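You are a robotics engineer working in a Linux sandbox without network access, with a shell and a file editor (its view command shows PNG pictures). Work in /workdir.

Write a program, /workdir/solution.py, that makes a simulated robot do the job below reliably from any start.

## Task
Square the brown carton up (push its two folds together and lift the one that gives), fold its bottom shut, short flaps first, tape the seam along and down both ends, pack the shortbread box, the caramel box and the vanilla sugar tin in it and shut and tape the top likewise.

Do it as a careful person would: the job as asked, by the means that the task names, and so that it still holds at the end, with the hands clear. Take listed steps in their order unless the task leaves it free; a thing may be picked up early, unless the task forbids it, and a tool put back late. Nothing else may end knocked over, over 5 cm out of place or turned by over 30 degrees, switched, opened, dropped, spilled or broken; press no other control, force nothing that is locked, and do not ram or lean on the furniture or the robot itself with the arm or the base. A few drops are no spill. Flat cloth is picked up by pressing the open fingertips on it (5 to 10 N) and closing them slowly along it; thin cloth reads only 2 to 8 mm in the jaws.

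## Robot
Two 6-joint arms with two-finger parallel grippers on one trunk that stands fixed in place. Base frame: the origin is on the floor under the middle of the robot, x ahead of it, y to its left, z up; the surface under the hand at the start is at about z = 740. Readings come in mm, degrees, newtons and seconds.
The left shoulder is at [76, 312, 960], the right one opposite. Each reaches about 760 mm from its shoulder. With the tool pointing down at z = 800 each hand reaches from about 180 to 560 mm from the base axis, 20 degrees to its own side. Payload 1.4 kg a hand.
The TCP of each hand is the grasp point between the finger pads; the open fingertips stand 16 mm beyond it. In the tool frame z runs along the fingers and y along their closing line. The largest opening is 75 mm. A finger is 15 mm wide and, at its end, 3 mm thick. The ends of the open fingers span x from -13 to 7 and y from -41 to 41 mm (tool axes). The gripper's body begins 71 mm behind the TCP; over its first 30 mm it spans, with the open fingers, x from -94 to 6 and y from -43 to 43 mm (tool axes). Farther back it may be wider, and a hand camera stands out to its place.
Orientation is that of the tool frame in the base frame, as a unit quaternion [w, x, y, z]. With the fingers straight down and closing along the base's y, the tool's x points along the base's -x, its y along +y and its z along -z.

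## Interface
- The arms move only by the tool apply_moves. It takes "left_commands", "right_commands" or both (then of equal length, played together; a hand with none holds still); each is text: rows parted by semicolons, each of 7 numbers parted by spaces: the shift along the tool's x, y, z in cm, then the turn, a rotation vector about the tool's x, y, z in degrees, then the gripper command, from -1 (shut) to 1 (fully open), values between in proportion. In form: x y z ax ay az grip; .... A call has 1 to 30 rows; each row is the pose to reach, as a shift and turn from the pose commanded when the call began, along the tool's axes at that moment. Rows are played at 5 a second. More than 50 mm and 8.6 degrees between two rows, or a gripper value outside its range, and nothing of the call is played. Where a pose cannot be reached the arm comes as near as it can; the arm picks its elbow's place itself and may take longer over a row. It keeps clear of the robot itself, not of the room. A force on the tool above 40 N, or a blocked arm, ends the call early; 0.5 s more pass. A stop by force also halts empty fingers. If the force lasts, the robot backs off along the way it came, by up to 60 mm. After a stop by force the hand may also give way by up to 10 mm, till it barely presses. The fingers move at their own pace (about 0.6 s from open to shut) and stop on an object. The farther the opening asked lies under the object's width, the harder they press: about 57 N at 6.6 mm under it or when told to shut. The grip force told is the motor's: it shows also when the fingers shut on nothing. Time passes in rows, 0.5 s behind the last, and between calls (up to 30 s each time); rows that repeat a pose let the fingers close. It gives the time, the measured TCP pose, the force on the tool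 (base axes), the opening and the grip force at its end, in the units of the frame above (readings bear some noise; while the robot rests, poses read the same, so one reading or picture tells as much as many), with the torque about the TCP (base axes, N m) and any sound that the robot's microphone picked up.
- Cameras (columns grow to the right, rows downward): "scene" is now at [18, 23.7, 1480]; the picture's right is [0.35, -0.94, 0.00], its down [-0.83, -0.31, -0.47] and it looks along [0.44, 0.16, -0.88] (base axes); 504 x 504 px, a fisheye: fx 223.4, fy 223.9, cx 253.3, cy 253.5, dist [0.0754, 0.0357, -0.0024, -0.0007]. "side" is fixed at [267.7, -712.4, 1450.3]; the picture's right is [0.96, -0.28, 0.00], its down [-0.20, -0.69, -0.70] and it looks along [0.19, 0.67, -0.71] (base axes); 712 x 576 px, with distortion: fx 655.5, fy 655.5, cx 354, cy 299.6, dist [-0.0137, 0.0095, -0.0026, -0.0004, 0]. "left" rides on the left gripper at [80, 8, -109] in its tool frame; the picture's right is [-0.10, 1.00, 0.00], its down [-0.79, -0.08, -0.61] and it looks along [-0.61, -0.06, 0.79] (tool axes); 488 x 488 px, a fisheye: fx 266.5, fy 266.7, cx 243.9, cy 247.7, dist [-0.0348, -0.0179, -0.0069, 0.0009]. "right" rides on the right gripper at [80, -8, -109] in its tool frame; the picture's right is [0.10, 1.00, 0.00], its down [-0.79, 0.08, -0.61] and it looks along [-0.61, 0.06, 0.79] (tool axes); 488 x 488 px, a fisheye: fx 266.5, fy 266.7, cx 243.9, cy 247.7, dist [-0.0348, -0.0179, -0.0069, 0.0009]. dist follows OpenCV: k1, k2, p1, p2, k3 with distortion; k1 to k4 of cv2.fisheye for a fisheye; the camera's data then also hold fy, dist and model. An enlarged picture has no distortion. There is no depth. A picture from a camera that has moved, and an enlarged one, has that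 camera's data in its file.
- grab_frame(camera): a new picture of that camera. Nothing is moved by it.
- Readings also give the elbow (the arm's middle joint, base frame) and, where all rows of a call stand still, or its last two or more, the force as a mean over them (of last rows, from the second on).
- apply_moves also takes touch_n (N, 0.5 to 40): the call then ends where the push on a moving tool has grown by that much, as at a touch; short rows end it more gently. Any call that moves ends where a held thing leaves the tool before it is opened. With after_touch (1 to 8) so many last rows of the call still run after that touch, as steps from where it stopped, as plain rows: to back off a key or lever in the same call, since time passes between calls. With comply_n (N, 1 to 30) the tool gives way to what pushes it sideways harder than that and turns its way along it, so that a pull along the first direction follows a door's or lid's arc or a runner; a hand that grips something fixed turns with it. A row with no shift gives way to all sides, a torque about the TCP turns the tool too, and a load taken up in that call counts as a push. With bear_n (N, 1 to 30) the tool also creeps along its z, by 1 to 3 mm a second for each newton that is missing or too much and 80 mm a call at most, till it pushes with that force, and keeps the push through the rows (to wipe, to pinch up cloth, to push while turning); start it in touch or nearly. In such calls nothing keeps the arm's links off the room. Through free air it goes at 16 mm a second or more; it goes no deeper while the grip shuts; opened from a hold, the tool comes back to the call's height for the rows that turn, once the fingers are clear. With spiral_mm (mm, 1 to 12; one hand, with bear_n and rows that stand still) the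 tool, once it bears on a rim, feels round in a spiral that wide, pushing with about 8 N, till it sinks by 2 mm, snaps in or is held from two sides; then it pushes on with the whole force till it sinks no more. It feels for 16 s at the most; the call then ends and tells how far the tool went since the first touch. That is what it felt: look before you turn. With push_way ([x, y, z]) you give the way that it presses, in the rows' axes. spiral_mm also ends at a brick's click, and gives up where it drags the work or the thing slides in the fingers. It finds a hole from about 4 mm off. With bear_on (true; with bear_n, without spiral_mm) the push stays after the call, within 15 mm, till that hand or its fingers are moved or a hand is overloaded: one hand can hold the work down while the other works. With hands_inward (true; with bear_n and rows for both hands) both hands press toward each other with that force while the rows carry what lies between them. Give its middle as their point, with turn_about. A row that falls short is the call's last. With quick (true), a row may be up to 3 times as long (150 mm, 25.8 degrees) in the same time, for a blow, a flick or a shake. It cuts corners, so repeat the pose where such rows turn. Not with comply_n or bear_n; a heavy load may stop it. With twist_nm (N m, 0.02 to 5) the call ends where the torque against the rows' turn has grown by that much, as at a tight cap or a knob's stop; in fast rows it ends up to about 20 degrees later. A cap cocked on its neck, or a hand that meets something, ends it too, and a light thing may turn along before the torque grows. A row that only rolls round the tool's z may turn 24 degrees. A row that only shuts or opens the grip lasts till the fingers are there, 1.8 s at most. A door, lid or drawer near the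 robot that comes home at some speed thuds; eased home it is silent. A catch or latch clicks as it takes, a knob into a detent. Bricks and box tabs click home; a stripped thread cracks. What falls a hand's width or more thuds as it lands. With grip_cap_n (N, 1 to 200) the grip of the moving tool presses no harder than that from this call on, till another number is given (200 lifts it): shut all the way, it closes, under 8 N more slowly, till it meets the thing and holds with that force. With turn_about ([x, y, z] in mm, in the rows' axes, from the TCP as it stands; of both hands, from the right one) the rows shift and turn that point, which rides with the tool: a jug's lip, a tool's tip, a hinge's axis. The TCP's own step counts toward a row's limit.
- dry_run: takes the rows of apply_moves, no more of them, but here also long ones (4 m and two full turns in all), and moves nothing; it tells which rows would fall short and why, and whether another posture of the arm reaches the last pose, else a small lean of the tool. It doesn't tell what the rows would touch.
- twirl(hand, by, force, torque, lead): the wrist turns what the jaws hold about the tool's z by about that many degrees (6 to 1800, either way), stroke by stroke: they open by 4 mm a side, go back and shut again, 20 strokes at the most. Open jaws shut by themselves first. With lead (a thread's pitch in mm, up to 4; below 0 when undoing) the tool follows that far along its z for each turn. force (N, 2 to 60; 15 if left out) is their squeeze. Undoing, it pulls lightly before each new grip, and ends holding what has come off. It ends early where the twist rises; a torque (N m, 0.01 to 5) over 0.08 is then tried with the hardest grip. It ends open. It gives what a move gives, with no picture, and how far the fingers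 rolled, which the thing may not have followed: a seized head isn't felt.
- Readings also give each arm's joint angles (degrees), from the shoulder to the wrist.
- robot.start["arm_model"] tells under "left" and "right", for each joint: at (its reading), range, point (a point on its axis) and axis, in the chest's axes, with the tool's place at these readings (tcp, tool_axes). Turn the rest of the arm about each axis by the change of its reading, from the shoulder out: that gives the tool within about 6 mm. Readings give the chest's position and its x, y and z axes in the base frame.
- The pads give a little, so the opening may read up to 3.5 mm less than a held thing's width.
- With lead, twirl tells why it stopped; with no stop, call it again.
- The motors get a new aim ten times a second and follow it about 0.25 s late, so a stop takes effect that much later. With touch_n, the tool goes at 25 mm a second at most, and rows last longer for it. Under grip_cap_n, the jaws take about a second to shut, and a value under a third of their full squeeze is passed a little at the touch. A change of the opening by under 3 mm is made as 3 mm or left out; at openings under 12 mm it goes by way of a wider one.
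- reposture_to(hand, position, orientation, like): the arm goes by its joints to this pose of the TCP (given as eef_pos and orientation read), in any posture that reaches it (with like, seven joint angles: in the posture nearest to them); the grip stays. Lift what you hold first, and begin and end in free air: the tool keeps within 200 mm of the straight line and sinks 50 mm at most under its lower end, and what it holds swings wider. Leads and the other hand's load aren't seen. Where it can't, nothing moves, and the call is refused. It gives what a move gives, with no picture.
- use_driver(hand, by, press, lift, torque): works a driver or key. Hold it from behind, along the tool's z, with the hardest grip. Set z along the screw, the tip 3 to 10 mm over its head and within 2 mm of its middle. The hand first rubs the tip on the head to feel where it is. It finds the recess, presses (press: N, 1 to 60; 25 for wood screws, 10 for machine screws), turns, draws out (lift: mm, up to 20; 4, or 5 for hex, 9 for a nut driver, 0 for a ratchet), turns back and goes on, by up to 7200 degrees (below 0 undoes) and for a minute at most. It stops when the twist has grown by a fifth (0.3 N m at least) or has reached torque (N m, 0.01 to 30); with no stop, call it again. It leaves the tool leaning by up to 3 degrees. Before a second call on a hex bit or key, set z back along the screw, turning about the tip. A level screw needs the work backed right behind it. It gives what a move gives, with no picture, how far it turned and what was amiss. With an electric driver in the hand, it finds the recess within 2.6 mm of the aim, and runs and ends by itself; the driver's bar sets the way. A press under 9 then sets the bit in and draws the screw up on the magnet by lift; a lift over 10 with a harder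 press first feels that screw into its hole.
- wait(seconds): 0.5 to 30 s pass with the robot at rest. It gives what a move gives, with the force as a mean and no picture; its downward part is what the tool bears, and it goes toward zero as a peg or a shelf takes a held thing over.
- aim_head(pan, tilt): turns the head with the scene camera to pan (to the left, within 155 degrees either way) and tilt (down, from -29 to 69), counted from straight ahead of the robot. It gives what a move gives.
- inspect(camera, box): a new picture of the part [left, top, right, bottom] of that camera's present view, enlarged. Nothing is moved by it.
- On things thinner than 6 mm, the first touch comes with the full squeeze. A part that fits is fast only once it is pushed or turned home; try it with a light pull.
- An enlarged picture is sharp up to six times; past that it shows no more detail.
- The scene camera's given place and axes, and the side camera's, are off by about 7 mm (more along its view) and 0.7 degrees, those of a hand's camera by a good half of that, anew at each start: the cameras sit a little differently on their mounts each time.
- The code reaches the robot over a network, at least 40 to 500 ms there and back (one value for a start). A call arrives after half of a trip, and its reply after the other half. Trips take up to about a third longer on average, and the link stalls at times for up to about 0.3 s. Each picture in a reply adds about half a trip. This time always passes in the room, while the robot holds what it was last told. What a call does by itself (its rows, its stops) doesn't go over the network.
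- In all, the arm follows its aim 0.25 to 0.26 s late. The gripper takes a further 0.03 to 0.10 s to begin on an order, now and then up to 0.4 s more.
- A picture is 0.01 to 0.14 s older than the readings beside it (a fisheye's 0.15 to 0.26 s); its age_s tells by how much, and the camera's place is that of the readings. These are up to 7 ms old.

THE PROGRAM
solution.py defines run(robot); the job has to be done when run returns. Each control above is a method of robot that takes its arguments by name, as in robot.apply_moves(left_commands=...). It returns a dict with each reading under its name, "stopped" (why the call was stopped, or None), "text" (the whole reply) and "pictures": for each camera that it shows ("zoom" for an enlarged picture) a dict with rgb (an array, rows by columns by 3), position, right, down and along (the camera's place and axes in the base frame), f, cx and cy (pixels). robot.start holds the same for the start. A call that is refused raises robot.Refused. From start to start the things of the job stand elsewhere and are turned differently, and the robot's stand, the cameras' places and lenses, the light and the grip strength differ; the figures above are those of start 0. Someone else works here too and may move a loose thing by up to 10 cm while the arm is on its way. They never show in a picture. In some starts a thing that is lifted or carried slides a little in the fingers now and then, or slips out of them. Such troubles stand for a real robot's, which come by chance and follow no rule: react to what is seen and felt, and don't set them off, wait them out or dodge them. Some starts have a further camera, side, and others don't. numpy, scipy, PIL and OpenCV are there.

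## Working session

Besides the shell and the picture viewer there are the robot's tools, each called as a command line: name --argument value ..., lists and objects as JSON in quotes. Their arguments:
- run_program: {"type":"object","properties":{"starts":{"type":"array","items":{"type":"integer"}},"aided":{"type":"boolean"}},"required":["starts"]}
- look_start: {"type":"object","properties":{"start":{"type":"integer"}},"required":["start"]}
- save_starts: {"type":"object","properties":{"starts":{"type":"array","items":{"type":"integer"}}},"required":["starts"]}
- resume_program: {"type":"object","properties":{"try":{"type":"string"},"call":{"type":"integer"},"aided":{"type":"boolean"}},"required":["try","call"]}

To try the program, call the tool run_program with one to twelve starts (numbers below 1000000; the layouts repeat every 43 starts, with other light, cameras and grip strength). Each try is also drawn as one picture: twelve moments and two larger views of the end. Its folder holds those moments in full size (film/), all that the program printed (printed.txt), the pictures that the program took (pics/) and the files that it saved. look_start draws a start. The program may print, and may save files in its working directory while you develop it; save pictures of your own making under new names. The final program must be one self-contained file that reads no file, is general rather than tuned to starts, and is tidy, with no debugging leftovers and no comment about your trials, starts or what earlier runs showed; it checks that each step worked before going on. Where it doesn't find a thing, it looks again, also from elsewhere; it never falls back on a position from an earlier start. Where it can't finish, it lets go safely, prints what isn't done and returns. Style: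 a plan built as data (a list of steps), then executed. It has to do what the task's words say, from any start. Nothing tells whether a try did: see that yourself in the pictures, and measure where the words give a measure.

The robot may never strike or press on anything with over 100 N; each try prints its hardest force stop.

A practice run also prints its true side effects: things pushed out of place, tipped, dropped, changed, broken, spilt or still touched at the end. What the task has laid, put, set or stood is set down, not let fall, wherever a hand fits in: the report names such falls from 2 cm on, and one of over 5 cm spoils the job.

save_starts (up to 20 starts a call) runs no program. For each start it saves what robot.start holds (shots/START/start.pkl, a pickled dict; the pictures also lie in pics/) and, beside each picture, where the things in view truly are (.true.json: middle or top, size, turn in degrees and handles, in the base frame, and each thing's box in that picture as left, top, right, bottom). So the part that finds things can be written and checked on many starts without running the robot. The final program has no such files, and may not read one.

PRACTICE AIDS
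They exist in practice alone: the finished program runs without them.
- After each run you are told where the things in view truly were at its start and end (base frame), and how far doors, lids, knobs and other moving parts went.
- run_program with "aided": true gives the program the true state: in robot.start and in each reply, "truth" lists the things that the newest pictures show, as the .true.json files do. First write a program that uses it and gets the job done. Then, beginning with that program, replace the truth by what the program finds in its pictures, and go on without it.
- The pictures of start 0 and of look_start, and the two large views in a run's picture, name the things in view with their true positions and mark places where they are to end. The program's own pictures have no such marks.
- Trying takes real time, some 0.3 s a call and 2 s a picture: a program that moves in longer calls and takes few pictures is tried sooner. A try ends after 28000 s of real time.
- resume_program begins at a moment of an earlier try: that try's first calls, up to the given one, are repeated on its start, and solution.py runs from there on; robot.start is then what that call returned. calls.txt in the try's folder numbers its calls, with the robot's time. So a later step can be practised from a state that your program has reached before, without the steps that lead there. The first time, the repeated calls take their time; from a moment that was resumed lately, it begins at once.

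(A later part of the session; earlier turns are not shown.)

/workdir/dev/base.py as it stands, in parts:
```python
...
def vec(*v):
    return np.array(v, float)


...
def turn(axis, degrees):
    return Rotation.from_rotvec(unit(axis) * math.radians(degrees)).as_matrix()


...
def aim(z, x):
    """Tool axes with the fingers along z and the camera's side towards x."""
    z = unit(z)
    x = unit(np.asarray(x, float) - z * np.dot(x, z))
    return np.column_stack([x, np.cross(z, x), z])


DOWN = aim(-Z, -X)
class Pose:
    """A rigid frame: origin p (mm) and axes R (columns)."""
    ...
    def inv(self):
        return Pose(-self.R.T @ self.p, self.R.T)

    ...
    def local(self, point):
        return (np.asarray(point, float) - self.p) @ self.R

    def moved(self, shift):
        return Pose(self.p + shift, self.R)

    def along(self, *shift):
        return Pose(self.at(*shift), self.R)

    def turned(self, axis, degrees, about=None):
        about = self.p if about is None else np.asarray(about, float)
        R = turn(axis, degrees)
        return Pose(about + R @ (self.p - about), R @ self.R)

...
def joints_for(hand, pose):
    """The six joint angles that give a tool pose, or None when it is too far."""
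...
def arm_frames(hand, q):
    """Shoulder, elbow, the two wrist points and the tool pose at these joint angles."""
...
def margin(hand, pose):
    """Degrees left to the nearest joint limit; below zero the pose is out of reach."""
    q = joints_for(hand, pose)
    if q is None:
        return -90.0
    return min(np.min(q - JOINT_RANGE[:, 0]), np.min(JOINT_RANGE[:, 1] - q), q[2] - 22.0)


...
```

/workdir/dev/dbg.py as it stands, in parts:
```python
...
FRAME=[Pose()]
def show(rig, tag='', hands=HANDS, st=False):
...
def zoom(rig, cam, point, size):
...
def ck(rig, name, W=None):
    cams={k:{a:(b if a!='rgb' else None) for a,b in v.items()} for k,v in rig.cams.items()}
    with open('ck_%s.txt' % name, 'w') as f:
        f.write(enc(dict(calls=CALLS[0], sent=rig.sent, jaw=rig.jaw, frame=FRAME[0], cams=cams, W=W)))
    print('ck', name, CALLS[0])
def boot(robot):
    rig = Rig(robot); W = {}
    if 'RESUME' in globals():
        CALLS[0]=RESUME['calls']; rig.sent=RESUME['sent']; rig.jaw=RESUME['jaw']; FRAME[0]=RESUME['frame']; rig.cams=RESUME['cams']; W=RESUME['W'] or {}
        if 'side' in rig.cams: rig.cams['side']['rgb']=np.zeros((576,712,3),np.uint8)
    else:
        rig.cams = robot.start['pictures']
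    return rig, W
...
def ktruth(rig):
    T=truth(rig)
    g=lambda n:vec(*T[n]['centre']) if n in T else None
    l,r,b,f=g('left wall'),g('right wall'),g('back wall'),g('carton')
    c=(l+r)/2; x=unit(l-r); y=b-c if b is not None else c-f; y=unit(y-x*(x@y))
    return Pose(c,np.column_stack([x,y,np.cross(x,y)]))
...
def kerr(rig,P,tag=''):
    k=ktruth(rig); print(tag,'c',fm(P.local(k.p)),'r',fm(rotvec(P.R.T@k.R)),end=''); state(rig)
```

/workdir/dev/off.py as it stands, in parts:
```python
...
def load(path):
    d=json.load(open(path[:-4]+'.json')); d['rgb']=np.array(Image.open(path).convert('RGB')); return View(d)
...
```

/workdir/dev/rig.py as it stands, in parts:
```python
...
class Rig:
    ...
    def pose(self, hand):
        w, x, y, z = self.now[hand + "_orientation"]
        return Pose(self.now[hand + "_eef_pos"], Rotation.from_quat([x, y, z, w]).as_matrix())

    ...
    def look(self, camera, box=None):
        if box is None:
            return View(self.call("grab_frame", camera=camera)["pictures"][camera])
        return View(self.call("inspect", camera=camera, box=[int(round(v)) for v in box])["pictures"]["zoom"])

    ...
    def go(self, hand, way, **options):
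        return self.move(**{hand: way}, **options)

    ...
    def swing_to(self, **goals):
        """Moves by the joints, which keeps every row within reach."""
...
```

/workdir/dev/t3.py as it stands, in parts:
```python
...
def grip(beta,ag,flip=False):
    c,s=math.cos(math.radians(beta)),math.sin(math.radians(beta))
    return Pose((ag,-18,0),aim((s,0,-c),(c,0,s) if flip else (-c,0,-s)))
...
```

```bash
cd /workdir/dev; cat dbg.py; cat mk.sh; cat sheet.py; cat pr.sh; cat off.py; cat lay.py
```

```text
np.set_printoptions(precision=1, suppress=True, linewidth=200)
TRUTH = {}
def truth(rig, fresh=None):
    if fresh:
        rig.look(fresh)
    for t in rig.now.get('truth') or []:
        TRUTH[t['name'].replace('brown carton ', '').replace('brown ','')] = t
    return TRUTH
def fm(v,n=0): return '('+' '.join('%.*f'%(n,x) for x in v)+')'
FRAME=[Pose()]
def show(rig, tag='', hands=HANDS, st=False):
    s = '%-7s' % (tag,)
    F=FRAME[0]
    for h in hands:
        p = rig.pose(h)
        s += ' %s%s d%s F%s' % (h[0].upper(), fm(F.local(p.at(0,0,16))), fm((p.p - rig.sent[h].p)@F.R), fm(rig.force(h)@F.R))
        r=rotvec(p.R @ rig.sent[h].R.T)
        if np.abs(r).max()>1.5: s+=' dr'+fm(r@F.R)
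        if 0.3<rig.opening(h)<74: s+=' o%.1f'%rig.opening(h)
    if rig.now.get('stopped'): s += ' STOP:' + str(rig.now['stopped'])[15:75]
    for l in rig.now['text'].split('\n'):
        if 'sound' in l or 'heard' in l: s += ' '+l
    print(s, end='' if st else '\n')
    if st: state(rig,'',keys=st)
def zoom(rig, cam, point, size):
    if cam == 'side': v = View(rig.cams[cam])
    elif cam == 'scene':
        key=tuple(np.round(rig.now['head pan, tilt']))
        if key not in HEADS: HEADS[key]=rig.look(cam)
        v=HEADS[key]
    else: v = rig.look(cam)
    uv = v.project(np.array(point, float))
    r = size / 2 * v.f[0] / np.linalg.norm(np.array(point) - v.pose.p)
    H, W = v.rgb.shape[:2]
    a = W / H
    return rig.look(cam, [max(0, uv[0] - r * a), max(0, uv[1] - r), min(W, uv[0] + r * a), min(H, uv[1] + r)])
def state(rig, tag='', cam=None, keys=True):
    TRUTH.clear()
    T = truth(rig, cam)
    s = ' <%s> ' % tag
    if 'carton' in T: s += 'c%s y%.0f t%s ' % (fm(FRAME[0].local(T['carton']['centre'])), T['carton']['yaw'], T['carton']['tilt'])
    for k in sorted(T, key=lambda k: k.split()[::-1]):
        if 'now' in T[k]:
            n=''.join(w[0] for w in k.split()[:2])
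            if (keys is True and (abs(T[k]['now'])>1 and n not in('bw','rw') or n=='lw')) or (keys is not True and n in keys):
                s += '%s=%.0f ' % (n, T[k]['now'])
    print(s)
def carton_truth(T):
    """front wall's middle; x along the tube, y to the left"""
    c = T['carton']
    return flat_pose(c['centre'][0], c['centre'][1], 740, wrap(c['yaw'] + 90, 180))
HEADS={}
def jt(rig,h):
    q=rig.joints(h); dq=joints_for(h,rig.sent[h])-q
    w=np.r_[rig.force(h),rig.now[h+'_wrist_torque']]
    print('    ',h,'dq',fm(dq,1),'tau',fm(-jacobian(h,q,rig.pose(h).p).T@w,2))
def enc(o):
    if isinstance(o, Pose): return 'Pose(%r,%r)' % (o.p.tolist(), o.R.tolist())
    if isinstance(o, np.ndarray): return 'np.array(%r)' % (o.tolist(),)
    if isinstance(o, dict): return '{' + ','.join('%s:%s' % (enc(k), enc(v)) for k, v in o.items()) + '}'
    if isinstance(o, list): return '[' + ','.join(map(enc, o)) + ']'
    if isinstance(o, tuple): return '(' + ''.join(enc(v) + ',' for v in o) + ')'
    if isinstance(o, (np.floating, np.integer, np.bool_)): return repr(o.item())
    if o is None or isinstance(o, (int, float, str, bool)): return repr(o)
    return 'None'
CALLS=[0]
_call=Rig.call
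def _counted(self,name,**a):
    r=_call(self,name,**a); CALLS[0]+=1; return r
Rig.call=_counted
def ck(rig, name, W=None):
    cams={k:{a:(b if a!='rgb' else None) for a,b in v.items()} for k,v in rig.cams.items()}
    with open('ck_%s.txt' % name, 'w') as f:
        f.write(enc(dict(calls=CALLS[0], sent=rig.sent, jaw=rig.jaw, frame=FRAME[0], cams=cams, W=W)))
    print('ck', name, CALLS[0])
def boot(robot):
    rig = Rig(robot); W = {}
    if 'RESUME' in globals():
        CALLS[0]=RESUME['calls']; rig.sent=RESUME['sent']; rig.jaw=RESUME['jaw']; FRAME[0]=RESUME['frame']; rig.cams=RESUME['cams']; W=RESUME['W'] or {}
        if 'side' in rig.cams: rig.cams['side']['rgb']=np.zeros((576,712,3),np.uint8)
    else:
        rig.cams = robot.start['pictures']
    return rig, W
def gun_truth(rig):
    g=truth(rig)['red tape gun']; c=vec(*g['centre']); h=vec(*g['handles'][0])-c
    return flat_pose(*c, math.degrees(math.atan2(-h[1],-h[0]))-10.4)
def gun_err(rig,G,hand='right'):
    """true centre and handle against those that the hand implies, in the gun's axes"""
    g=truth(rig)['red tape gun']; P=rig.pose(hand)*G.inv()
    return 'gun dc%s dh%s tilt %s'%(fm(P.local(g['centre'])),fm(P.local(g['handles'][0])-vec(-93,-17,0)),g['tilt'])
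def ggrip(beta,ag,flip=True,c0=0):
    c,s=math.cos(math.radians(beta)),math.sin(math.radians(beta))
    return Pose((ag,-18,c0),aim((s,0,-c),(c,0,s) if flip else (-c,0,-s)))
def gunat(S,s,z,g):
    c,n=math.cos(math.radians(g)),math.sin(math.radians(g))
    a=-vec(c,0,n); b=vec(-n,0,c); R=np.column_stack([a,b,np.cross(a,b)])
    return S*Pose(vec(s,0,z)-R@vec(143,-52,0),R)
def gcmd(P,G,force=(0,0,0)):
    return pressing('right',P*G,np.array(force,float),P.at(143,-52,0),(4.3,P.at(35,0,0)))
def gshow(rig,S,G,tag=''):
    P=rig.pose('right')*G.inv(); g=truth(rig).get('red tape gun')
    s='%-6s roller%s g%.0f F%s'%(tag,fm(S.local(P.at(143,-52,0))),math.degrees(math.atan2(-P.R[2,0],-P.R[:,0]@S.R[:,0])),fm(rig.force('right')@S.R))
    if g: s+=' dc%s dh%s t%s'%(fm(P.local(g['centre'])),fm(P.local(g['handles'][0])-vec(-93,-17,0)),g['tilt'])
    if rig.now.get('stopped'): s += ' STOP:' + str(rig.now['stopped'])[15:75]
    for l in rig.now['text'].split('\n'):
        if 'sound' in l.lower() or 'heard' in l: s += ' '+l
    print(s)
def ktruth(rig):
    T=truth(rig)
    g=lambda n:vec(*T[n]['centre']) if n in T else None
    l,r,b,f=g('left wall'),g('right wall'),g('back wall'),g('carton')
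    c=(l+r)/2; x=unit(l-r); y=b-c if b is not None else c-f; y=unit(y-x*(x@y))
    return Pose(c,np.column_stack([x,y,np.cross(x,y)]))
def paddle(hand,F,half,w,cone=35,dz=0,out=0):
    """F: y along the squeeze, x forward"""
    s=SIGN[hand]; u=-s*Y
    wv=vec(math.cos(math.radians(w)),0,-math.sin(math.radians(w)))
    z=math.cos(math.radians(cone))*u+math.sin(math.radians(cone))*wv
    return F*Pose(-u*(half+4+out)-16*z+dz*Z,aim(z,Y))
def kerr(rig,P,tag=''):
    k=ktruth(rig); print(tag,'c',fm(P.local(k.p)),'r',fm(rotvec(P.R.T@k.R)),end=''); state(rig)
#!/bin/bash
# usage: mk.sh exp.py [run checkpoint] -> builds ../solution.py from the parts
cd /workdir/dev
cat base.py rig.py $(cat parts.txt 2>/dev/null) dbg.py > ../solution.py
if [ -n "$2" ]; then d=$(ls -d /workdir/runs/$(printf %03d $2)_*); f=$(find $d -name ck_$3.txt | head -1); echo "RESUME = $(cat $f)" >> ../solution.py; echo "try $(basename $d) call $(grep -o "^{'calls':[0-9]*" $f | cut -d: -f2)"; fi
cat $1 >> ../solution.py && python3 -m py_compile ../solution.py && echo built
#!/usr/bin/env python3
"""sheet.py [run|last] [first] [count] [cols] [width] : contact sheet of a run's pictures -> /tmp/a.png ; prints printed.txt with -p"""
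import sys,glob,os
from PIL import Image, ImageDraw
a=sys.argv[1:]
run=sorted(glob.glob('/workdir/runs/*'),key=lambda p:int(os.path.basename(p).split('_')[0]))[-1] if not a or a[0]=='last' else glob.glob('/workdir/runs/%03d_*'%int(a[0]))[0]
files=[f for f in sorted(glob.glob(run+'/pics/*.png')) if not os.path.basename(f).startswith('000_')]
files=[f for f in files if not os.environ.get('Z') or 'zoom' in f]
sel=a[1] if len(a)>1 else ':'
if ':' in sel:
    lo,hi=sel.split(':'); files=files[int(lo) if lo else None:int(hi) if hi else None]
else:
    files=[f for n in sel.split(',') for f in files if int(os.path.basename(f).split('_')[0])==int(n)]
cols=int(a[2]) if len(a)>2 else 3
w=int(a[3]) if len(a)>3 else 520
ims=[Image.open(f).convert('RGB') for f in files]
h=max(int(w*i.height/i.width) for i in ims)
W=Image.new('RGB',(w*min(cols,len(ims)),h*((len(ims)+cols-1)//cols)))
for k,(f,i) in enumerate(zip(files,ims)):
    i=i.resize((w,int(w*i.height/i.width)),Image.LANCZOS); ImageDraw.Draw(i).text((3,3),os.path.basename(f),fill=(255,255,0))
    W.paste(i,(w*(k%cols),h*(k//cols)))
W.save('/tmp/a.png'); print(run,len(ims),W.size)
#!/bin/bash
d=$(ls -d /workdir/runs/* | sort -t/ -k4 -n | tail -1)
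[ -n "$1" ] && d=$(ls -d /workdir/runs/$(printf %03d $1)_*)
echo $d; cat $d/printed.txt
import json,glob,os,sys
from base import *
from PIL import Image, ImageDraw
np.set_printoptions(precision=1,suppress=True,linewidth=200)
def rundir(n): return glob.glob('/workdir/runs/%03d_*'%n)[0]
def load(path):
    d=json.load(open(path[:-4]+'.json')); d['rgb']=np.array(Image.open(path).convert('RGB')); return View(d)
def pic(n,k,cam='*'): return load(glob.glob(rundir(n)+'/pics/%03d_%s.png'%(k,cam))[0])
def rect(v,frame,xs,ys,scale=2,grid=20):
    """rectify on frame's xy plane; image right=+x, down=+y"""
    gx,gy=np.meshgrid(np.arange(xs[0],xs[1],1/scale),np.arange(ys[0],ys[1],1/scale))
    im=Image.fromarray(v.sample(frame.at(np.stack([gx,gy,0*gx],-1))))
    d=ImageDraw.Draw(im,'RGBA')
    if grid:
        for x in range(int(math.ceil(xs[0]/grid))*grid,int(xs[1]),grid):
            d.line([((x-xs[0])*scale,0),((x-xs[0])*scale,im.height)],fill=(0,255,255,160 if x==0 else 60)); d.text(((x-xs[0])*scale+2,0),str(x),fill=(255,255,0))
        for y in range(int(math.ceil(ys[0]/grid))*grid,int(ys[1]),grid):
            d.line([(0,(y-ys[0])*scale),(im.width,(y-ys[0])*scale)],fill=(0,255,255,160 if y==0 else 60)); d.text((0,(y-ys[0])*scale+1),str(y),fill=(255,255,0))
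    return im
def sheet(ims,cols=3,out='/tmp/a.png'):
    ims=[Image.fromarray(i) if isinstance(i,np.ndarray) else i for i in ims]
    w=max(i.width for i in ims); h=max(i.height for i in ims)
    W=Image.new('RGB',(w*min(cols,len(ims)),h*((len(ims)+cols-1)//cols)))
    for k,i in enumerate(ims): W.paste(i,(w*(k%cols),h*(k//cols)))
    W.save(out)
import json,glob,sys
from base import *
def truths(s):
    T={}
    for f in glob.glob('/workdir/shots/%d/pics/*.true.json'%s):
        d=json.load(open(f))
        for t in (d if isinstance(d,list) else d.get('things',d)): T[t['name']]=t
    return T
def cframe(T):
    if 'brown carton' in T:
        c=T['brown carton']; return flat_pose(*c['centre'][:2],740,wrap(c['yaw']+90,180))
    for n,dy in (('brown carton left wall',35),('brown carton back wall',-150),('brown carton right wall',-185)):
        if n in T:
            c=T[n]; yaw=math.degrees(math.atan2(-c['axis'][1],-c['axis'][0])); F=flat_pose(*c['centre'][:2],740,yaw); return F.along(0,-dy,0)
if __name__=='__main__':
  for s in range(20):
    T=truths(s); C=cframe(T)
    if C is None: print(s,list(T)); continue
    def corners(t):
        F=flat_pose(*t['centre'],t['yaw']); return C.local(F.at([[a*t['size'][0]/2,b*t['size'][1]/2,0] for a in(-1,1) for b in(-1,1)]))
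    o='%d c(%.0f %.0f) y%.0f'%(s,*C.p[:2],C.yaw)
    for n in('sweets board','tape board','red tape gun'):
        if n in T: k=corners(T[n]); o+=' | %s x%.0f..%.0f y%.0f..%.0f'%(n[:5],k[:,0].min(),k[:,0].max(),k[:,1].min(),k[:,1].max())
    k=[corners(T[n])[:,1].min() for n in('shortbread box','caramel box','vanilla sugar tin') if n in T]
    print(o,'goods y>%.0f'%min(k))
```

```bash
cd /workdir; cat runs/025_start14/solution.py | sed -n '/^RESUME/,$p' | cut -c1-220 | tail -n +2; echo ------; cat dev/e.py; echo -----; cat runs/021_start14/solution.py | sed -n '/^def run/,$p' | cut -c1-220; ls shots/14/pics; python3 - <<'E'
import json
d=json.load(open('/workdir/shots/14/pics/000_scene.true.json'))
for t in (d if isinstance(d,list) else d['things']): print(t)
E
```

```text
def run(robot):
    rig,W=boot(robot); C=FRAME[0]; zl,zr=W['zl'],W['zr']; e=C.R[:,1]; L=-35
    def tip(y, z, lean, x=0):
        R = C.R @ turn(X, lean) @ DOWN
        return Pose(C.at(x, y, z) - 16 * R[:, 2], R)
    rig.look('scene')
    def cr(a,sh=0,out=0,f=0,n=0):
        l=np.interp(a,[50,95],[0,-42]); s,c=math.sin(math.radians(a)),math.cos(math.radians(a))
        Q=C.at(0,-112-sh-150*c,zr+4+150*s)
        R=C.R@turn(X,l)@DOWN
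        P=Pose(Q-R@vec(0,7+out,-14),R)
        force=C.R@(f*vec(0,s,c)+n*vec(0,c,-s))
        return pressing('right',P,force,Q)
    rig.move(right=[cr(33,0,25).moved(60*Z),cr(33,0,25),cr(33,0,5)],left=[tip(116,zl+4,L)],step=12); show(rig,'in',st=True)
    for a,sh,f,n in ((50,10,1.5,0),(70,50,2.5,0),(88,100,3,1),(98,100,3,5)):
        rig.move(right=cr(a,sh,f=f,n=n),left=pressing('left',tip(111-sh,zl+4,L),-(f/math.sin(math.radians(a))+0.5)*e),step=8); show(rig,'%d'%a,st=True)
    if truth(rig)['left wall']['now']<80: return
    rig.go('left',[tip(60,40,L),tip(200,220,L)]); state(rig,'left off')
    for a,f,n in ((110,3,5),(125,3,4),(140,3,2),(150,3,0)):
        rig.go('right',cr(a,100,f=f,n=n),step=8); show(rig,'%d'%a,['right'],st=True)
    rig.go('right',[cr(a,100,f=f) for a,f in ((135,2),(120,1),(105,0),(90,0))]+[cr(85,100,out=40)],step=8); state(rig,'free')
    ck(rig,'square',W)
------
def run(robot):
    rig,W=boot(robot)
    rig.look('scene'); K=ktruth(rig); print(K); FRAME[0]=Pose()
    H=Pose((15,76,-58),aim(Z,X))
    rig.grip(36,'left',rows=1)
    rig.go('right',[rig.sent['right'].moved(60*Z)])
    rig.swing_to(right=Pose((300,-420,1000),DOWN))
    print([round(margin('left',(K*H).along(0,0,-d))) for d in (100,50,0)], joints_for('left',(K*H).along(0,0,-100)))
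    rig.swing_to(left=(K*H).along(0,0,-100).moved(60*Z))
    rig.go('left',(K*H).along(0,0,-100)); show(rig,'pre',['left']); rig.look('scene')
    rig.go('left',K*H,step=12); show(rig,'in',['left']); kerr(rig,K)
    rig.grip(0,'left',rows=4); show(rig,'shut',['left']); kerr(rig,K)
    def at(phi,clear,yaw=0,sh=0):
        s,c=math.sin(math.radians(phi)),math.cos(math.radians(phi))
        return Pose((K.p[0]-40*s+sh*10,K.p[1]-50*phi/90,740+125.5*s+77*c+clear),turn(Z,yaw)@turn(K.R[:,0],phi)@K.R)
    for a in ((0,15),(20,15),(45,15),(70,15),(90,15),(90,15,35,1),(90,-3,35,1)):
        P=at(*a); rig.go('left',P*H,step=12,swing=5); kerr(rig,rig.pose('left')*H.inv(),'%s m%.0f'%(a,margin('left',P*H)))
    rig.grip(30,'left'); rig.go('left',(P*H).along(0,0,-105),step=15); kerr(rig,P,'stood'); print(ktruth(rig))
    ck(rig,'stood',W)
    zoom(rig,'scene',P.p,450)
-----
def run(robot):
    rig,W=boot(robot)
    T = truth(rig)
    C = carton_truth(T); FRAME[0]=C
    def tip(y, z, lean, x=0):
        R = C.R @ turn(X, lean) @ DOWN
        return Pose(C.at(x, y, z) - 16 * R[:, 2], R)
    rig.call('aim_head', pan=-10, tilt=58); rig.look('scene')
    rig.grip(0,'left','right',rows=1)
    L,Rr=-35,0
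    rig.swing_to(left=tip(128,130,L), right=tip(-276,130,Rr))
    rig.move(left=tip(128,25,L), right=tip(-276,25,Rr))
    zs={}
    for h,y,l in (('left',128,L),('right',-276,Rr)):
        rig.go(h,tip(y,-15,l),step=4,touch_n=4)
        zs[h]=C.local(rig.pose(h).at(0,0,16))[2]
    zl,zr=zs['left']-1,zs['right']-1; print(zl,zr)
    e=C.R[:,1]
    for f,a,l in ((0,0,0),(5,0,0),(15,4,0),(26,8,0),(20,15,0),(8,28,0),(4,45,0),(3,60,-3),(3,75,-6),(2,85,-9),(2,95,-10)):
        r=152
        y=-113-r*math.cos(math.radians(a))+3*(a==0); z=zr+(r-22*a/90)*math.sin(math.radians(a))
        rig.move(left=pressing('left',tip(107+a/15,zl,L),-f*e), right=pressing('right',tip(y,z,l),f*e),step=8,swing=2.5,hold=0)
        if a in(8,15,45,95): show(rig,'%d/%d'%(f,a),['right'],st=True)
    rig.go('right',[tip(-170,zr+135,0),tip(-200,zr+135,0),tip(-240,zr+160,10)],step=10); state(rig,'free')
    W.update(zl=zl,zr=zr); ck(rig,'sq',W)
    rig.grip(50,'right',rows=1)
    def cr(a,sh=0,dy=0,dz=0,f=0,v=0):
        y=-111-150*math.cos(math.radians(a))-sh; z=zr+150*math.sin(math.radians(a))+5
        return pressing('right',tip(y+23+dy,z-10+dz,25),f*e-v*Z)
    rig.go('right',[cr(39,0,-40,50),cr(39,0,-25,0),cr(39)],step=10); show(rig,'in',['right'],st=True)
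    for a,sh,f,v in ((55,25,2,1),(70,60,2,2),(85,100,1.5,3),(95,125,1,4)):
        rig.move(right=cr(a,sh,f=f,v=v),left=pressing('left',tip(113-sh,zl+2,L),-(f+v*0.6)*e),step=8); show(rig,'%d'%a,st=True)
    rig.go('left',[tip(30,40,L),tip(200,200,L)]); state(rig,'left off')
    for a,f,v in ((110,1,5),(125,0.5,4),(140,0,3),(150,0,3)):
        rig.go('right',cr(a,125,f=f,v=v),step=8); show(rig,'%d'%a,['right'],st=True)
    rig.go('right',[cr(a,125,dz=5) for a in (140,125,110,100)]+[cr(95,125,dz=25),cr(90,125,dy=-10,dz=70)],step=8); state(rig,'free')
    ck(rig,'square',W)
    zoom(rig,'scene',C.at(0,-100,50),480)
000_left.json
000_left.png
000_left.true.json
000_right.json
000_right.png
000_right.true.json
000_scene.json
000_scene.png
000_scene.true.json
000_side.json
000_side.png
000_side.true.json
{'name': 'brown carton', 'centre': [395.0, -8.0, 742.0], 'size': [220.0, 101.0, 4.0], 'yaw': -102.0, 'tilt': 0, 'foot_top_z': [740.0, 743.0]}
{'name': 'shortbread box', 'centre': [574.0, 362.0, 769.0], 'size': [130.0, 55.0, 40.0], 'yaw': 119.0, 'tilt': 0, 'foot_top_z': [749.0, 789.0], 'box': [272, 164, 300, 181]}
{'name': 'brown carton inside', 'top': [352.0, 1.0, 818.0], 'size': [208.0, 138.0], 'yaw': -102.0}
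{'name': 'caramel box', 'centre': [483.0, 309.0, 766.0], 'size': [100.0, 50.0, 35.0], 'yaw': 123.0, 'tilt': 0, 'foot_top_z': [749.0, 784.0], 'box': [266, 181, 293, 199]}
{'name': 'vanilla sugar tin', 'centre': [387.0, 264.0, 768.0], 'size': [85.0, 55.0, 38.0], 'yaw': 127.0, 'tilt': 0, 'foot_top_z': [749.0, 787.0], 'box': [261, 204, 286, 222]}
{'name': 'brown carton back bottom flap', 'centre': [277.0, -137.0, 751.0], 'handles': [[241.0, -165.0, 751.0]], 'moves': 'turns', 'axis': [-0.21, -0.98, 0.0], 'pivot': [315.0, -144.0, 751.0], 'now': 0.0, 'shut_open': [90.0, 0.0], 'box': [315, 273, 375, 338]}
{'name': 'brown carton front bottom flap', 'centre': [308.0, 10.0, 742.0], 'handles': [[287.0, 51.0, 742.0]], 'moves': 'turns', 'axis': [0.21, 0.98, 0.0], 'pivot': [346.0, 2.0, 742.0], 'now': 0.0, 'shut_open': [90.0, 0.0], 'box': [288, 255, 332, 303]}
{'name': 'brown carton left bottom flap', 'centre': [320.0, 44.0, 748.0], 'handles': [[285.0, 26.0, 749.0]], 'moves': 'turns', 'axis': [-0.21, -0.98, 0.03], 'pivot': [357.0, 36.0, 748.0], 'now': 0.0, 'shut_open': [90.0, 0.0], 'box': [289, 243, 332, 286]}
{'name': 'brown carton back wall', 'centre': [364.0, -155.0, 751.0], 'moves': 'turns', 'axis': [-0.98, 0.21, 0.0], 'pivot': [341.0, -263.0, 749.0], 'now': 178.0, 'shut_open': [90.0, 0.0], 'box': [330, 256, 391, 324]}
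{'name': 'brown carton left wall', 'centre': [403.0, 26.0, 748.0], 'moves': 'turns', 'axis': [-0.98, 0.21, 0.0], 'pivot': [387.0, -47.0, 749.0], 'now': 2.0, 'shut_open': [90.0, 0.0], 'box': [304, 228, 349, 272]}
{'name': 'brown carton back top flap', 'centre': [451.0, -173.0, 751.0], 'handles': [[480.0, -180.0, 751.0]], 'moves': 'turns', 'axis': [0.21, 0.98, 0.0], 'pivot': [414.0, -165.0, 751.0], 'now': 0.0, 'shut_open': [90.0, 0.0], 'box': [350, 251, 402, 303]}
{'name': 'sweets board', 'centre': [483.0, 309.0, 744.0], 'size': [165.0, 300.0, 9.0], 'yaw': 123.0, 'tilt': 0, 'foot_top_z': [740.0, 749.0], 'box': [254, 167, 302, 229]}
{'name': 'brown carton front top flap', 'centre': [482.0, -27.0, 742.0], 'handles': [[511.0, -33.0, 742.0]], 'moves': 'turns', 'axis': [-0.21, -0.98, 0.0], 'pivot': [445.0, -19.0, 742.0], 'now': 0.0, 'shut_open': [90.0, 0.0]}
{'name': 'brown carton left top flap', 'centre': [486.0, 8.0, 748.0], 'handles': [[515.0, 2.0, 748.0]], 'moves': 'turns', 'axis': [0.21, 0.98, -0.03], 'pivot': [448.0, 16.0, 748.0], 'now': 0.0, 'shut_open': [90.0, 0.0], 'box': [322, 218, 360, 256]}
{'name': 'red tape gun', 'centre': [395.0, -393.0, 778.0], 'size': [307.0, 125.0, 58.0], 'yaw': 1.0, 'tilt': 0, 'foot_top_z': [749.0, 807.0], 'handles': [[302.0, -412.0, 778.0]], 'box': [399, 291, 444, 362]}
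{'name': 'tape board', 'centre': [407.0, -396.0, 744.0], 'size': [190.0, 350.0, 9.0], 'yaw': -94.0, 'tilt': 0, 'foot_top_z': [740.0, 749.0], 'box': [368, 267, 448, 373]}
```

View /workdir/start0/pics/000_side.png

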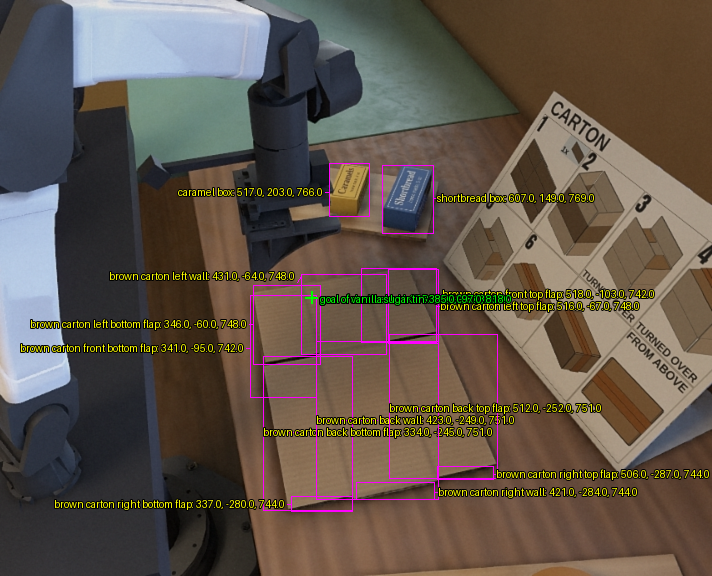

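```bash
cd /workdir/dev; cat > t5.py <<'E'
from base import *
np.set_printoptions(precision=0,suppress=True,linewidth=200)
def Klie(x,y,yaw): return Pose((x,y,817),turn(Z,yaw)@np.column_stack([Y,Z,X]))
K=Klie(423,-56,6)
for psi in (20,30,40,50):
  for x0 in (0,40):
    c,s=math.cos(math.radians(psi)),math.sin(math.radians(psi))
    H=Pose((x0,76,-105),aim((-s,0,c),(c,0,s)))
    def at(phi,clear,end,yaw=0):
        s,c=math.sin(math.radians(phi)),math.cos(math.radians(phi))
        p=K.p[:2]+(vec(*end)-K.p[:2])*phi/90
        return Pose((*p,740+125.5*s+77*c+clear),turn(Z,yaw*phi/90)@turn(K.R[:,0],phi)@K.R)
    o='%d %d pre %s'%(psi,x0,[round(margin('left',(K*H).along(0,0,-d))) for d in (60,0)])
    for end,yaw in (((380,-30),0),((350,0),25),((330,-50),35)):
        o+=' | %s'%[round(margin('left',at(p,10,end,yaw)*H)) for p in (20,45,70,90)]+' %d'%margin('left',(at(90,0,end,yaw)*H).along(0,0,-50))
    print(o)
E
python3 t5.py
```

```text
20 0 pre [-1, 4] | [36, 57, 25, -90] -90 | [30, 46, 26, 22] 14 | [27, 36, 18, 24] 16
20 40 pre [-8, -4] | [37, 60, 29, 4] -90 | [31, 50, 30, 26] 18 | [28, 40, 24, 28] 20
30 0 pre [-8, -2] | [46, 69, 39, 16] 7 | [39, 57, 42, 38] 31 | [36, 51, 37, 41] 34
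30 40 pre [-17, -9] | [38, 65, 41, 20] 12 | [40, 58, 44, 40] 32 | [36, 51, 40, 43] 36
40 0 pre [-16, -7] | [40, 64, 52, 33] 26 | [42, 65, 56, 54] 47 | [46, 57, 54, 57] 51
40 40 pre [-26, -15] | [31, 56, 52, 34] 26 | [33, 56, 57, 54] 46 | [37, 58, 55, 58] 51
50 0 pre [-24, -11] | [34, 56, 64, 49] 42 | [36, 55, 67, 66] 63 | [39, 61, 70, 64] 59
50 40 pre [-35, -20] | [25, 49, 61, 47] 39 | [27, 47, 60, 59] 57 | [30, 53, 62, 55] 52
```

```bash
cd /workdir/dev; cat > e.py <<'E'
def run(robot):
    rig,W=boot(robot)
    rig.look('scene'); K=ktruth(rig); print(K); FRAME[0]=Pose()
    c,s=math.cos(math.radians(35)),math.sin(math.radians(35))
    H=Pose((0,76,-103),aim((-s,0,c),(c,0,s)))
    rig.grip(50,'left',rows=1)
    rig.go('right',[rig.sent['right'].moved(60*Z)])
    rig.swing_to(right=Pose((300,-420,1000),DOWN))
    A=(K*H).turned(K.R[:,0],20)
    pre=A.moved(-60*K.R[:,2])
    print([round(margin('left',p)) for p in (pre.moved(60*Z),pre,A)])
    rig.swing_to(left=pre.moved(60*Z))
    rig.go('left',pre); show(rig,'pre',['left'])
    rig.go('left',A,step=12); show(rig,'in',['left']); rig.look('scene'); kerr(rig,K)
    def at(phi,clear,yaw=35,end=(350,-20)):
        s,c=math.sin(math.radians(phi)),math.cos(math.radians(phi))
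        p=K.p[:2]+(vec(*end)-K.p[:2])*max(0,phi-20)/70+K.R[:2,2]*25*(90-phi)/70
        return Pose((*p,740+125.5*s+77*c+clear),turn(Z,yaw*max(0,phi-20)/70)@turn(K.R[:,0],phi)@K.R)
    rig.grip(0,'left',rows=4); show(rig,'shut',['left']); kerr(rig,K)
    for a in ((20,0),(45,5),(70,10),(90,10),(90,-3)):
        P=at(*a); rig.go('left',P*H,step=12,swing=5); kerr(rig,rig.pose('left')*H.inv(),'%s m%.0f'%(a,margin('left',P*H)))
    rig.grip(30,'left'); rig.go('left',(P*H).along(0,0,-60),step=15); kerr(rig,P,'stood'); print(ktruth(rig))
    ck(rig,'stood',W)
    zoom(rig,'scene',P.p,450)
E
./mk.sh e.py 25 square
```

```text
try 025_start14 call 32
built
```

resume_program --try "025_start14" --call 32 --aided true

```text
start 14: the program ran to its end; ended at 98 s after 19 calls; force stops 0; side effects: none; picture: runs/029_start14/film.png
truly, at the start (base frame, mm): brown carton middle [395.0, -8.0, 742.0], turned -102.0 degrees; shortbread box middle [574.0, 362.0, 769.0], turned 119.0 degrees; brown carton inside top [352.0, 1.0, 818.0], turned -102.0 degrees; caramel box middle [483.0, 309.0, 766.0], turned 123.0 degrees; vanilla sugar tin middle [387.0, 264.0, 768.0], turned 127.0 degrees; brown carton back bottom flap middle [277.0, -137.0, 751.0], turned to 0.0 degrees (shut 90.0, open 0.0); brown carton front bottom flap middle [308.0, 10.0, 742.0], turned to 0.0 degrees (shut 90.0, open 0.0); brown carton left bottom flap middle [320.0, 44.0, 748.0], turned to 0.0 degrees (shut 90.0, open 0.0); brown carton back wall middle [364.0, -155.0, 751.0], turned to 178.0 degrees (shut 90.0, open 0.0); brown carton left wall middle [403.0, 26.0, 748.0], turned to 2.0 degrees (shut 90.0, open 0.0); brown carton back top flap middle [451.0, -173.0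, 751.0], turned to 0.0 degrees (shut 90.0, open 0.0); sweets board middle [483.0, 309.0, 744.0], turned 123.0 degrees; brown carton front top flap middle [482.0, -27.0, 742.0], turned to 0.0 degrees (shut 90.0, open 0.0); brown carton left top flap middle [486.0, 8.0, 748.0], turned to 0.0 degrees (shut 90.0, open 0.0); red tape gun middle [395.0, -393.0, 778.0], turned 1.0 degrees; tape board middle [407.0, -396.0, 744.0], turned -94.0 degrees
truly, at the end (base frame, mm): brown carton middle [451.0, -97.0, 742.0], turned -78.0 degrees; shortbread box middle [574.0, 362.0, 769.0], turned 119.0 degrees; caramel box middle [483.0, 309.0, 766.0], turned 123.0 degrees; vanilla sugar tin middle [387.0, 264.0, 768.0], turned 127.0 degrees; brown carton left wall middle [435.0, -25.0, 809.0], turned to 59.4 degrees (shut 90.0, open 0.0); brown carton left bottom flap middle [352.0, -43.0, 809.0], turned to 0.3 degrees (shut 90.0, open 0.0); brown carton left top flap middle [518.0, -7.0, 809.0], turned to 0.0 degrees (shut 90.0, open 0.0); red tape gun middle [395.0, -393.0, 778.0], turned 1.0 degrees; brown carton right bottom flap middle [400.0, -261.0, 807.0], turned to -0.0 degrees (shut 90.0, open 0.0); brown carton back bottom flap middle [380.0, -190.0, 875.0], turned to 0.0 degrees (shut 90.0, open 0.0); tape board middle [407.0, -396.0, 744.0], turned -94.0 degrees; brown carton back wall middle [467.0, -171.0, 875.0], turned to 120.6 degrees (shut 90.0, open 0.0); brown carton back top flap middle [554.0, -152.0, 875.0], turned to 0.0 degrees (shut 90.0, open 0.0); brown carton right wall middle [483.0, -243.0, 807.0], turned to 59.4 degrees (shut 90.0, open 0.0); brown carton front bottom flap middle [364.0, -116.0, 742.0], turned to 0.4 degrees (shut 90.0, open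 0.0); brown carton front top flap middle [538.0, -78.0, 742.0], turned to 1.0 degrees (shut 90.0, open 0.0)
truly, parts that move: brown carton back bottom flap turns from 90 (shut) to 0 (open) degrees: 0 at the start, 0 to 0 on the way, 0 at the end; brown carton front bottom flap turns from 90 (shut) to 0 (open) degrees: 0 at the start, 0 to 0.4 on the way, 0.4 at the end; brown carton left bottom flap turns from 90 (shut) to 0 (open) degrees: 0 at the start, 0 to 0.3 on the way, 0.3 at the end; brown carton back wall turns from 90 (shut) to 0 (open) degrees: 178 at the start, 89.6 to 178 on the way, 120.6 at the end; brown carton left wall turns from 90 (shut) to 0 (open) degrees: 2 at the start, 2 to 90.4 on the way, 59.4 at the end; brown carton back top flap turns from 90 (shut) to 0 (open) degrees: 0 at the start, 0 to 0 on the way, 0 at the end; brown carton front top flap turns from 90 (shut) to 0 (open) degrees: 0 at the start, 0 to 1 on the way, 1 at the end; brown carton left top flap turns from 90 (shut) to 0 (open) degrees: 0 at the start, 0 to 0 on the way, 0 at the end
[423.5 -55.0 819.0 | x -0.11 0.99 0.00 | z 0.99 0.11 0.01]
[38, 38, 36]
pre     L(274 -82 892) d(-0 -1 2) F(-0 1 1) o50.0
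in      L(331 -74 892) d(-3 1 2) F(-1 0 0) o50.0
 c (-82 -11 26) r (0 6 1) <> lw=59 
shut    L(332 -74 891) d(-2 1 1) F(-0 0 0)
 c (-82 -11 26) r (0 6 1) <> lw=59 
(20, 0) m46 c (-85 -39 17) r (-20 6 -1) <> lw=59 
(45, 5) m62 c (-100 -49 69) r (-44 -5 3) <> lw=59 
(70, 10) m48 c (-132 -18 87) r (-69 -16 12) <> lw=59 
(90, 10) m49 c (-160 6 64) r (-88 -22 23) <> lw=59 
(90, -3) m52 c (-160 5 54) r (-88 -23 23) <> lw=59 
stood c (-158 6 55) r (-88 -22 23) <> lw=59 
[459.0 -134.0 808.0 | x -0.22 0.98 0.01 | z 0.98 0.22 0.00]
ck stood 49
```

View /workdir/runs/029_start14/film.png

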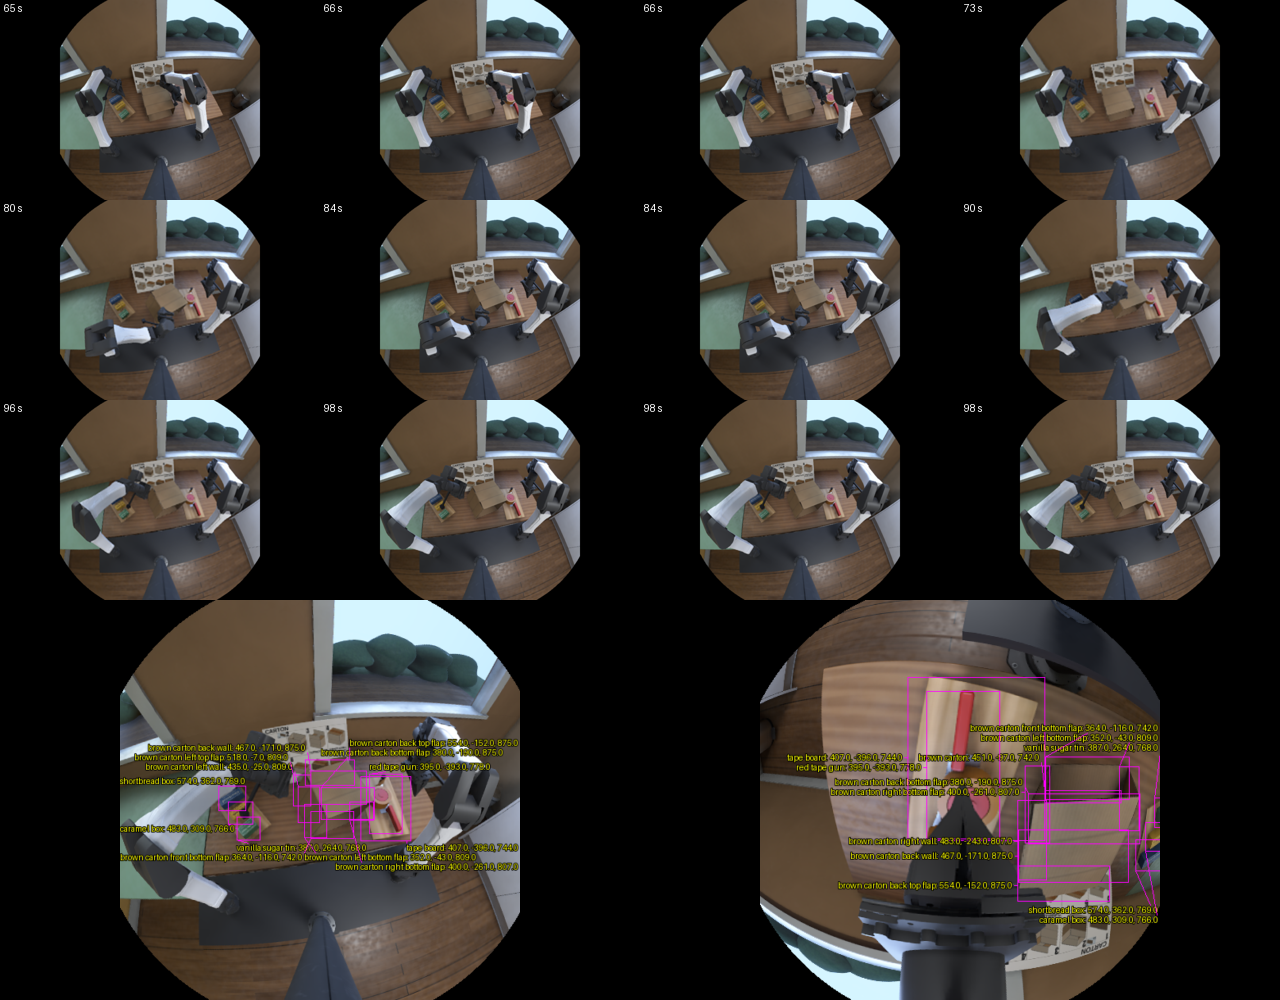

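```bash
cd /workdir/dev; cat > col.py <<'E'
from base import *
def hand_balls(opening=0.0):
    b=[]
    for s in (-1,1):
        y=s*opening/2
        b+=[(0,y+s*2,11,6),(-2,y+s*4,0,8),(-8,y+s*7,-14,13),(-20,y+s*10,-32,18),(-5,y+s*12,-50,14),(-40,y+s*12,-48,18),(-75,y+s*12,-62,20)]
        b+=[(-12,s*25,-88,20),(-44,s*25,-88,20),(-76,s*25,-88,20)]
    b+=[(-44,0,-120,38),(-44,0,-166,40),(15,0,-125,16),(45,0,-128,16),(80,0,-120,27)]
    return np.array(b,float)
def arm_balls(hand,pose,opening=0.0):
    q=joints_for(hand,pose)
    hb=hand_balls(opening)
    out=[np.c_[pose.at(hb[:,:3]),hb[:,3]]]
    if q is not None:
        sh,el,wr,sw,_=arm_frames(hand,q)
        for a,b,r,n in ((sh,el,45,6),(el,wr,45,7),(wr,sw,42,3)):
            out.append(np.c_[np.linspace(a,b,n),np.full(n,r)])
    return np.vstack(out)
def gun_balls(P):
    b=[(a,-18,0,17) for a in range(-140,-10,20)]+[(43+32*math.cos(t),6+32*math.sin(t),c,24) for t in np.arange(8)*math.pi/4 for c in(-8,8)]+[(a,bb,c,14) for a,bb in((100,-35),(125,-35),(140,-49)) for c in(-16,16)]
    b=np.array(b,float); return np.c_[P.at(b[:,:3]),b[:,3]]
def bb(a,b):
    return (np.linalg.norm(a[:,None,:3]-b[None,:,:3],axis=-1)-a[:,None,3]-b[None,:,3]).min()
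def bbox(a,F,half):
    q=np.abs(F.local(a[:,:3]))-half
    return (np.linalg.norm(np.maximum(q,0),axis=1)+np.minimum(q.max(1),0)-a[:,3]).min()
def trunk(a): return (np.linalg.norm(a[:,:2]-vec(0,0),axis=1)-40-a[:,3]).min()
E
cat > t6.py <<'E'
from col import *
K=Pose((423.5,-55,819),turn(Z,6)@np.column_stack([Y,Z,X]))
c,s=math.cos(math.radians(35)),math.sin(math.radians(35))
H=Pose((0,76,-103),aim((-s,0,c),(c,0,s)))
A=(K*H).turned(K.R[:,0],20)
pre=A.moved(-60*K.R[:,2])
import re
t=open('/workdir/runs/025_start14/ck_square.txt').read() if 0 else None
import glob
R=eval(open(glob.glob('/workdir/runs/025_start14/**/ck_square.txt',recursive=True)[0]).read())
a=joints_for('left',R['sent']['left']); b=joints_for('left',pre.moved(60*Z))
for k in np.linspace(0,1,11):
    P=arm_frames('left',a+(b-a)*k)[4]; print(P,bbox(arm_balls('left',P,50),K,vec(110,77,125.5)).round())
print([bbox(arm_balls('left',P,50),K,vec(110,77,125.5)).round() for P in (pre,A)])
E
python3 t6.py
```

```text
[438.5 196.6 973.1 | x -0.98 0.21 -0.00 | z -0.12 -0.56 -0.82] 133.0
[443.8 165.8 940.4 | x -0.90 0.42 -0.13 | z -0.07 -0.43 -0.90] 89.0
[449.0 132.4 915.1 | x -0.76 0.61 -0.23 | z 0.02 -0.33 -0.94] 49.0
[451.2 95.9 898.1 | x -0.57 0.76 -0.30 | z 0.15 -0.26 -0.95] 13.0
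[447.8 57.2 889.3 | x -0.37 0.87 -0.33 | z 0.30 -0.23 -0.93] -19.0
[436.3 18.4 888.5 | x -0.17 0.93 -0.33 | z 0.44 -0.23 -0.87] -33.0
[415.7 -17.5 894.6 | x 0.02 0.95 -0.32 | z 0.57 -0.27 -0.78] -31.0
[385.8 -47.1 906.1 | x 0.17 0.94 -0.28 | z 0.67 -0.32 -0.66] -22.0
[348.3 -67.5 921.3 | x 0.30 0.92 -0.25 | z 0.75 -0.39 -0.54] -8.0
[305.7 -76.2 938.2 | x 0.39 0.90 -0.22 | z 0.80 -0.44 -0.41] 8.0
[261.4 -72.0 955.0 | x 0.45 0.87 -0.20 | z 0.83 -0.49 -0.28] 43.0
[np.float64(23.0), np.float64(-28.0)]
```

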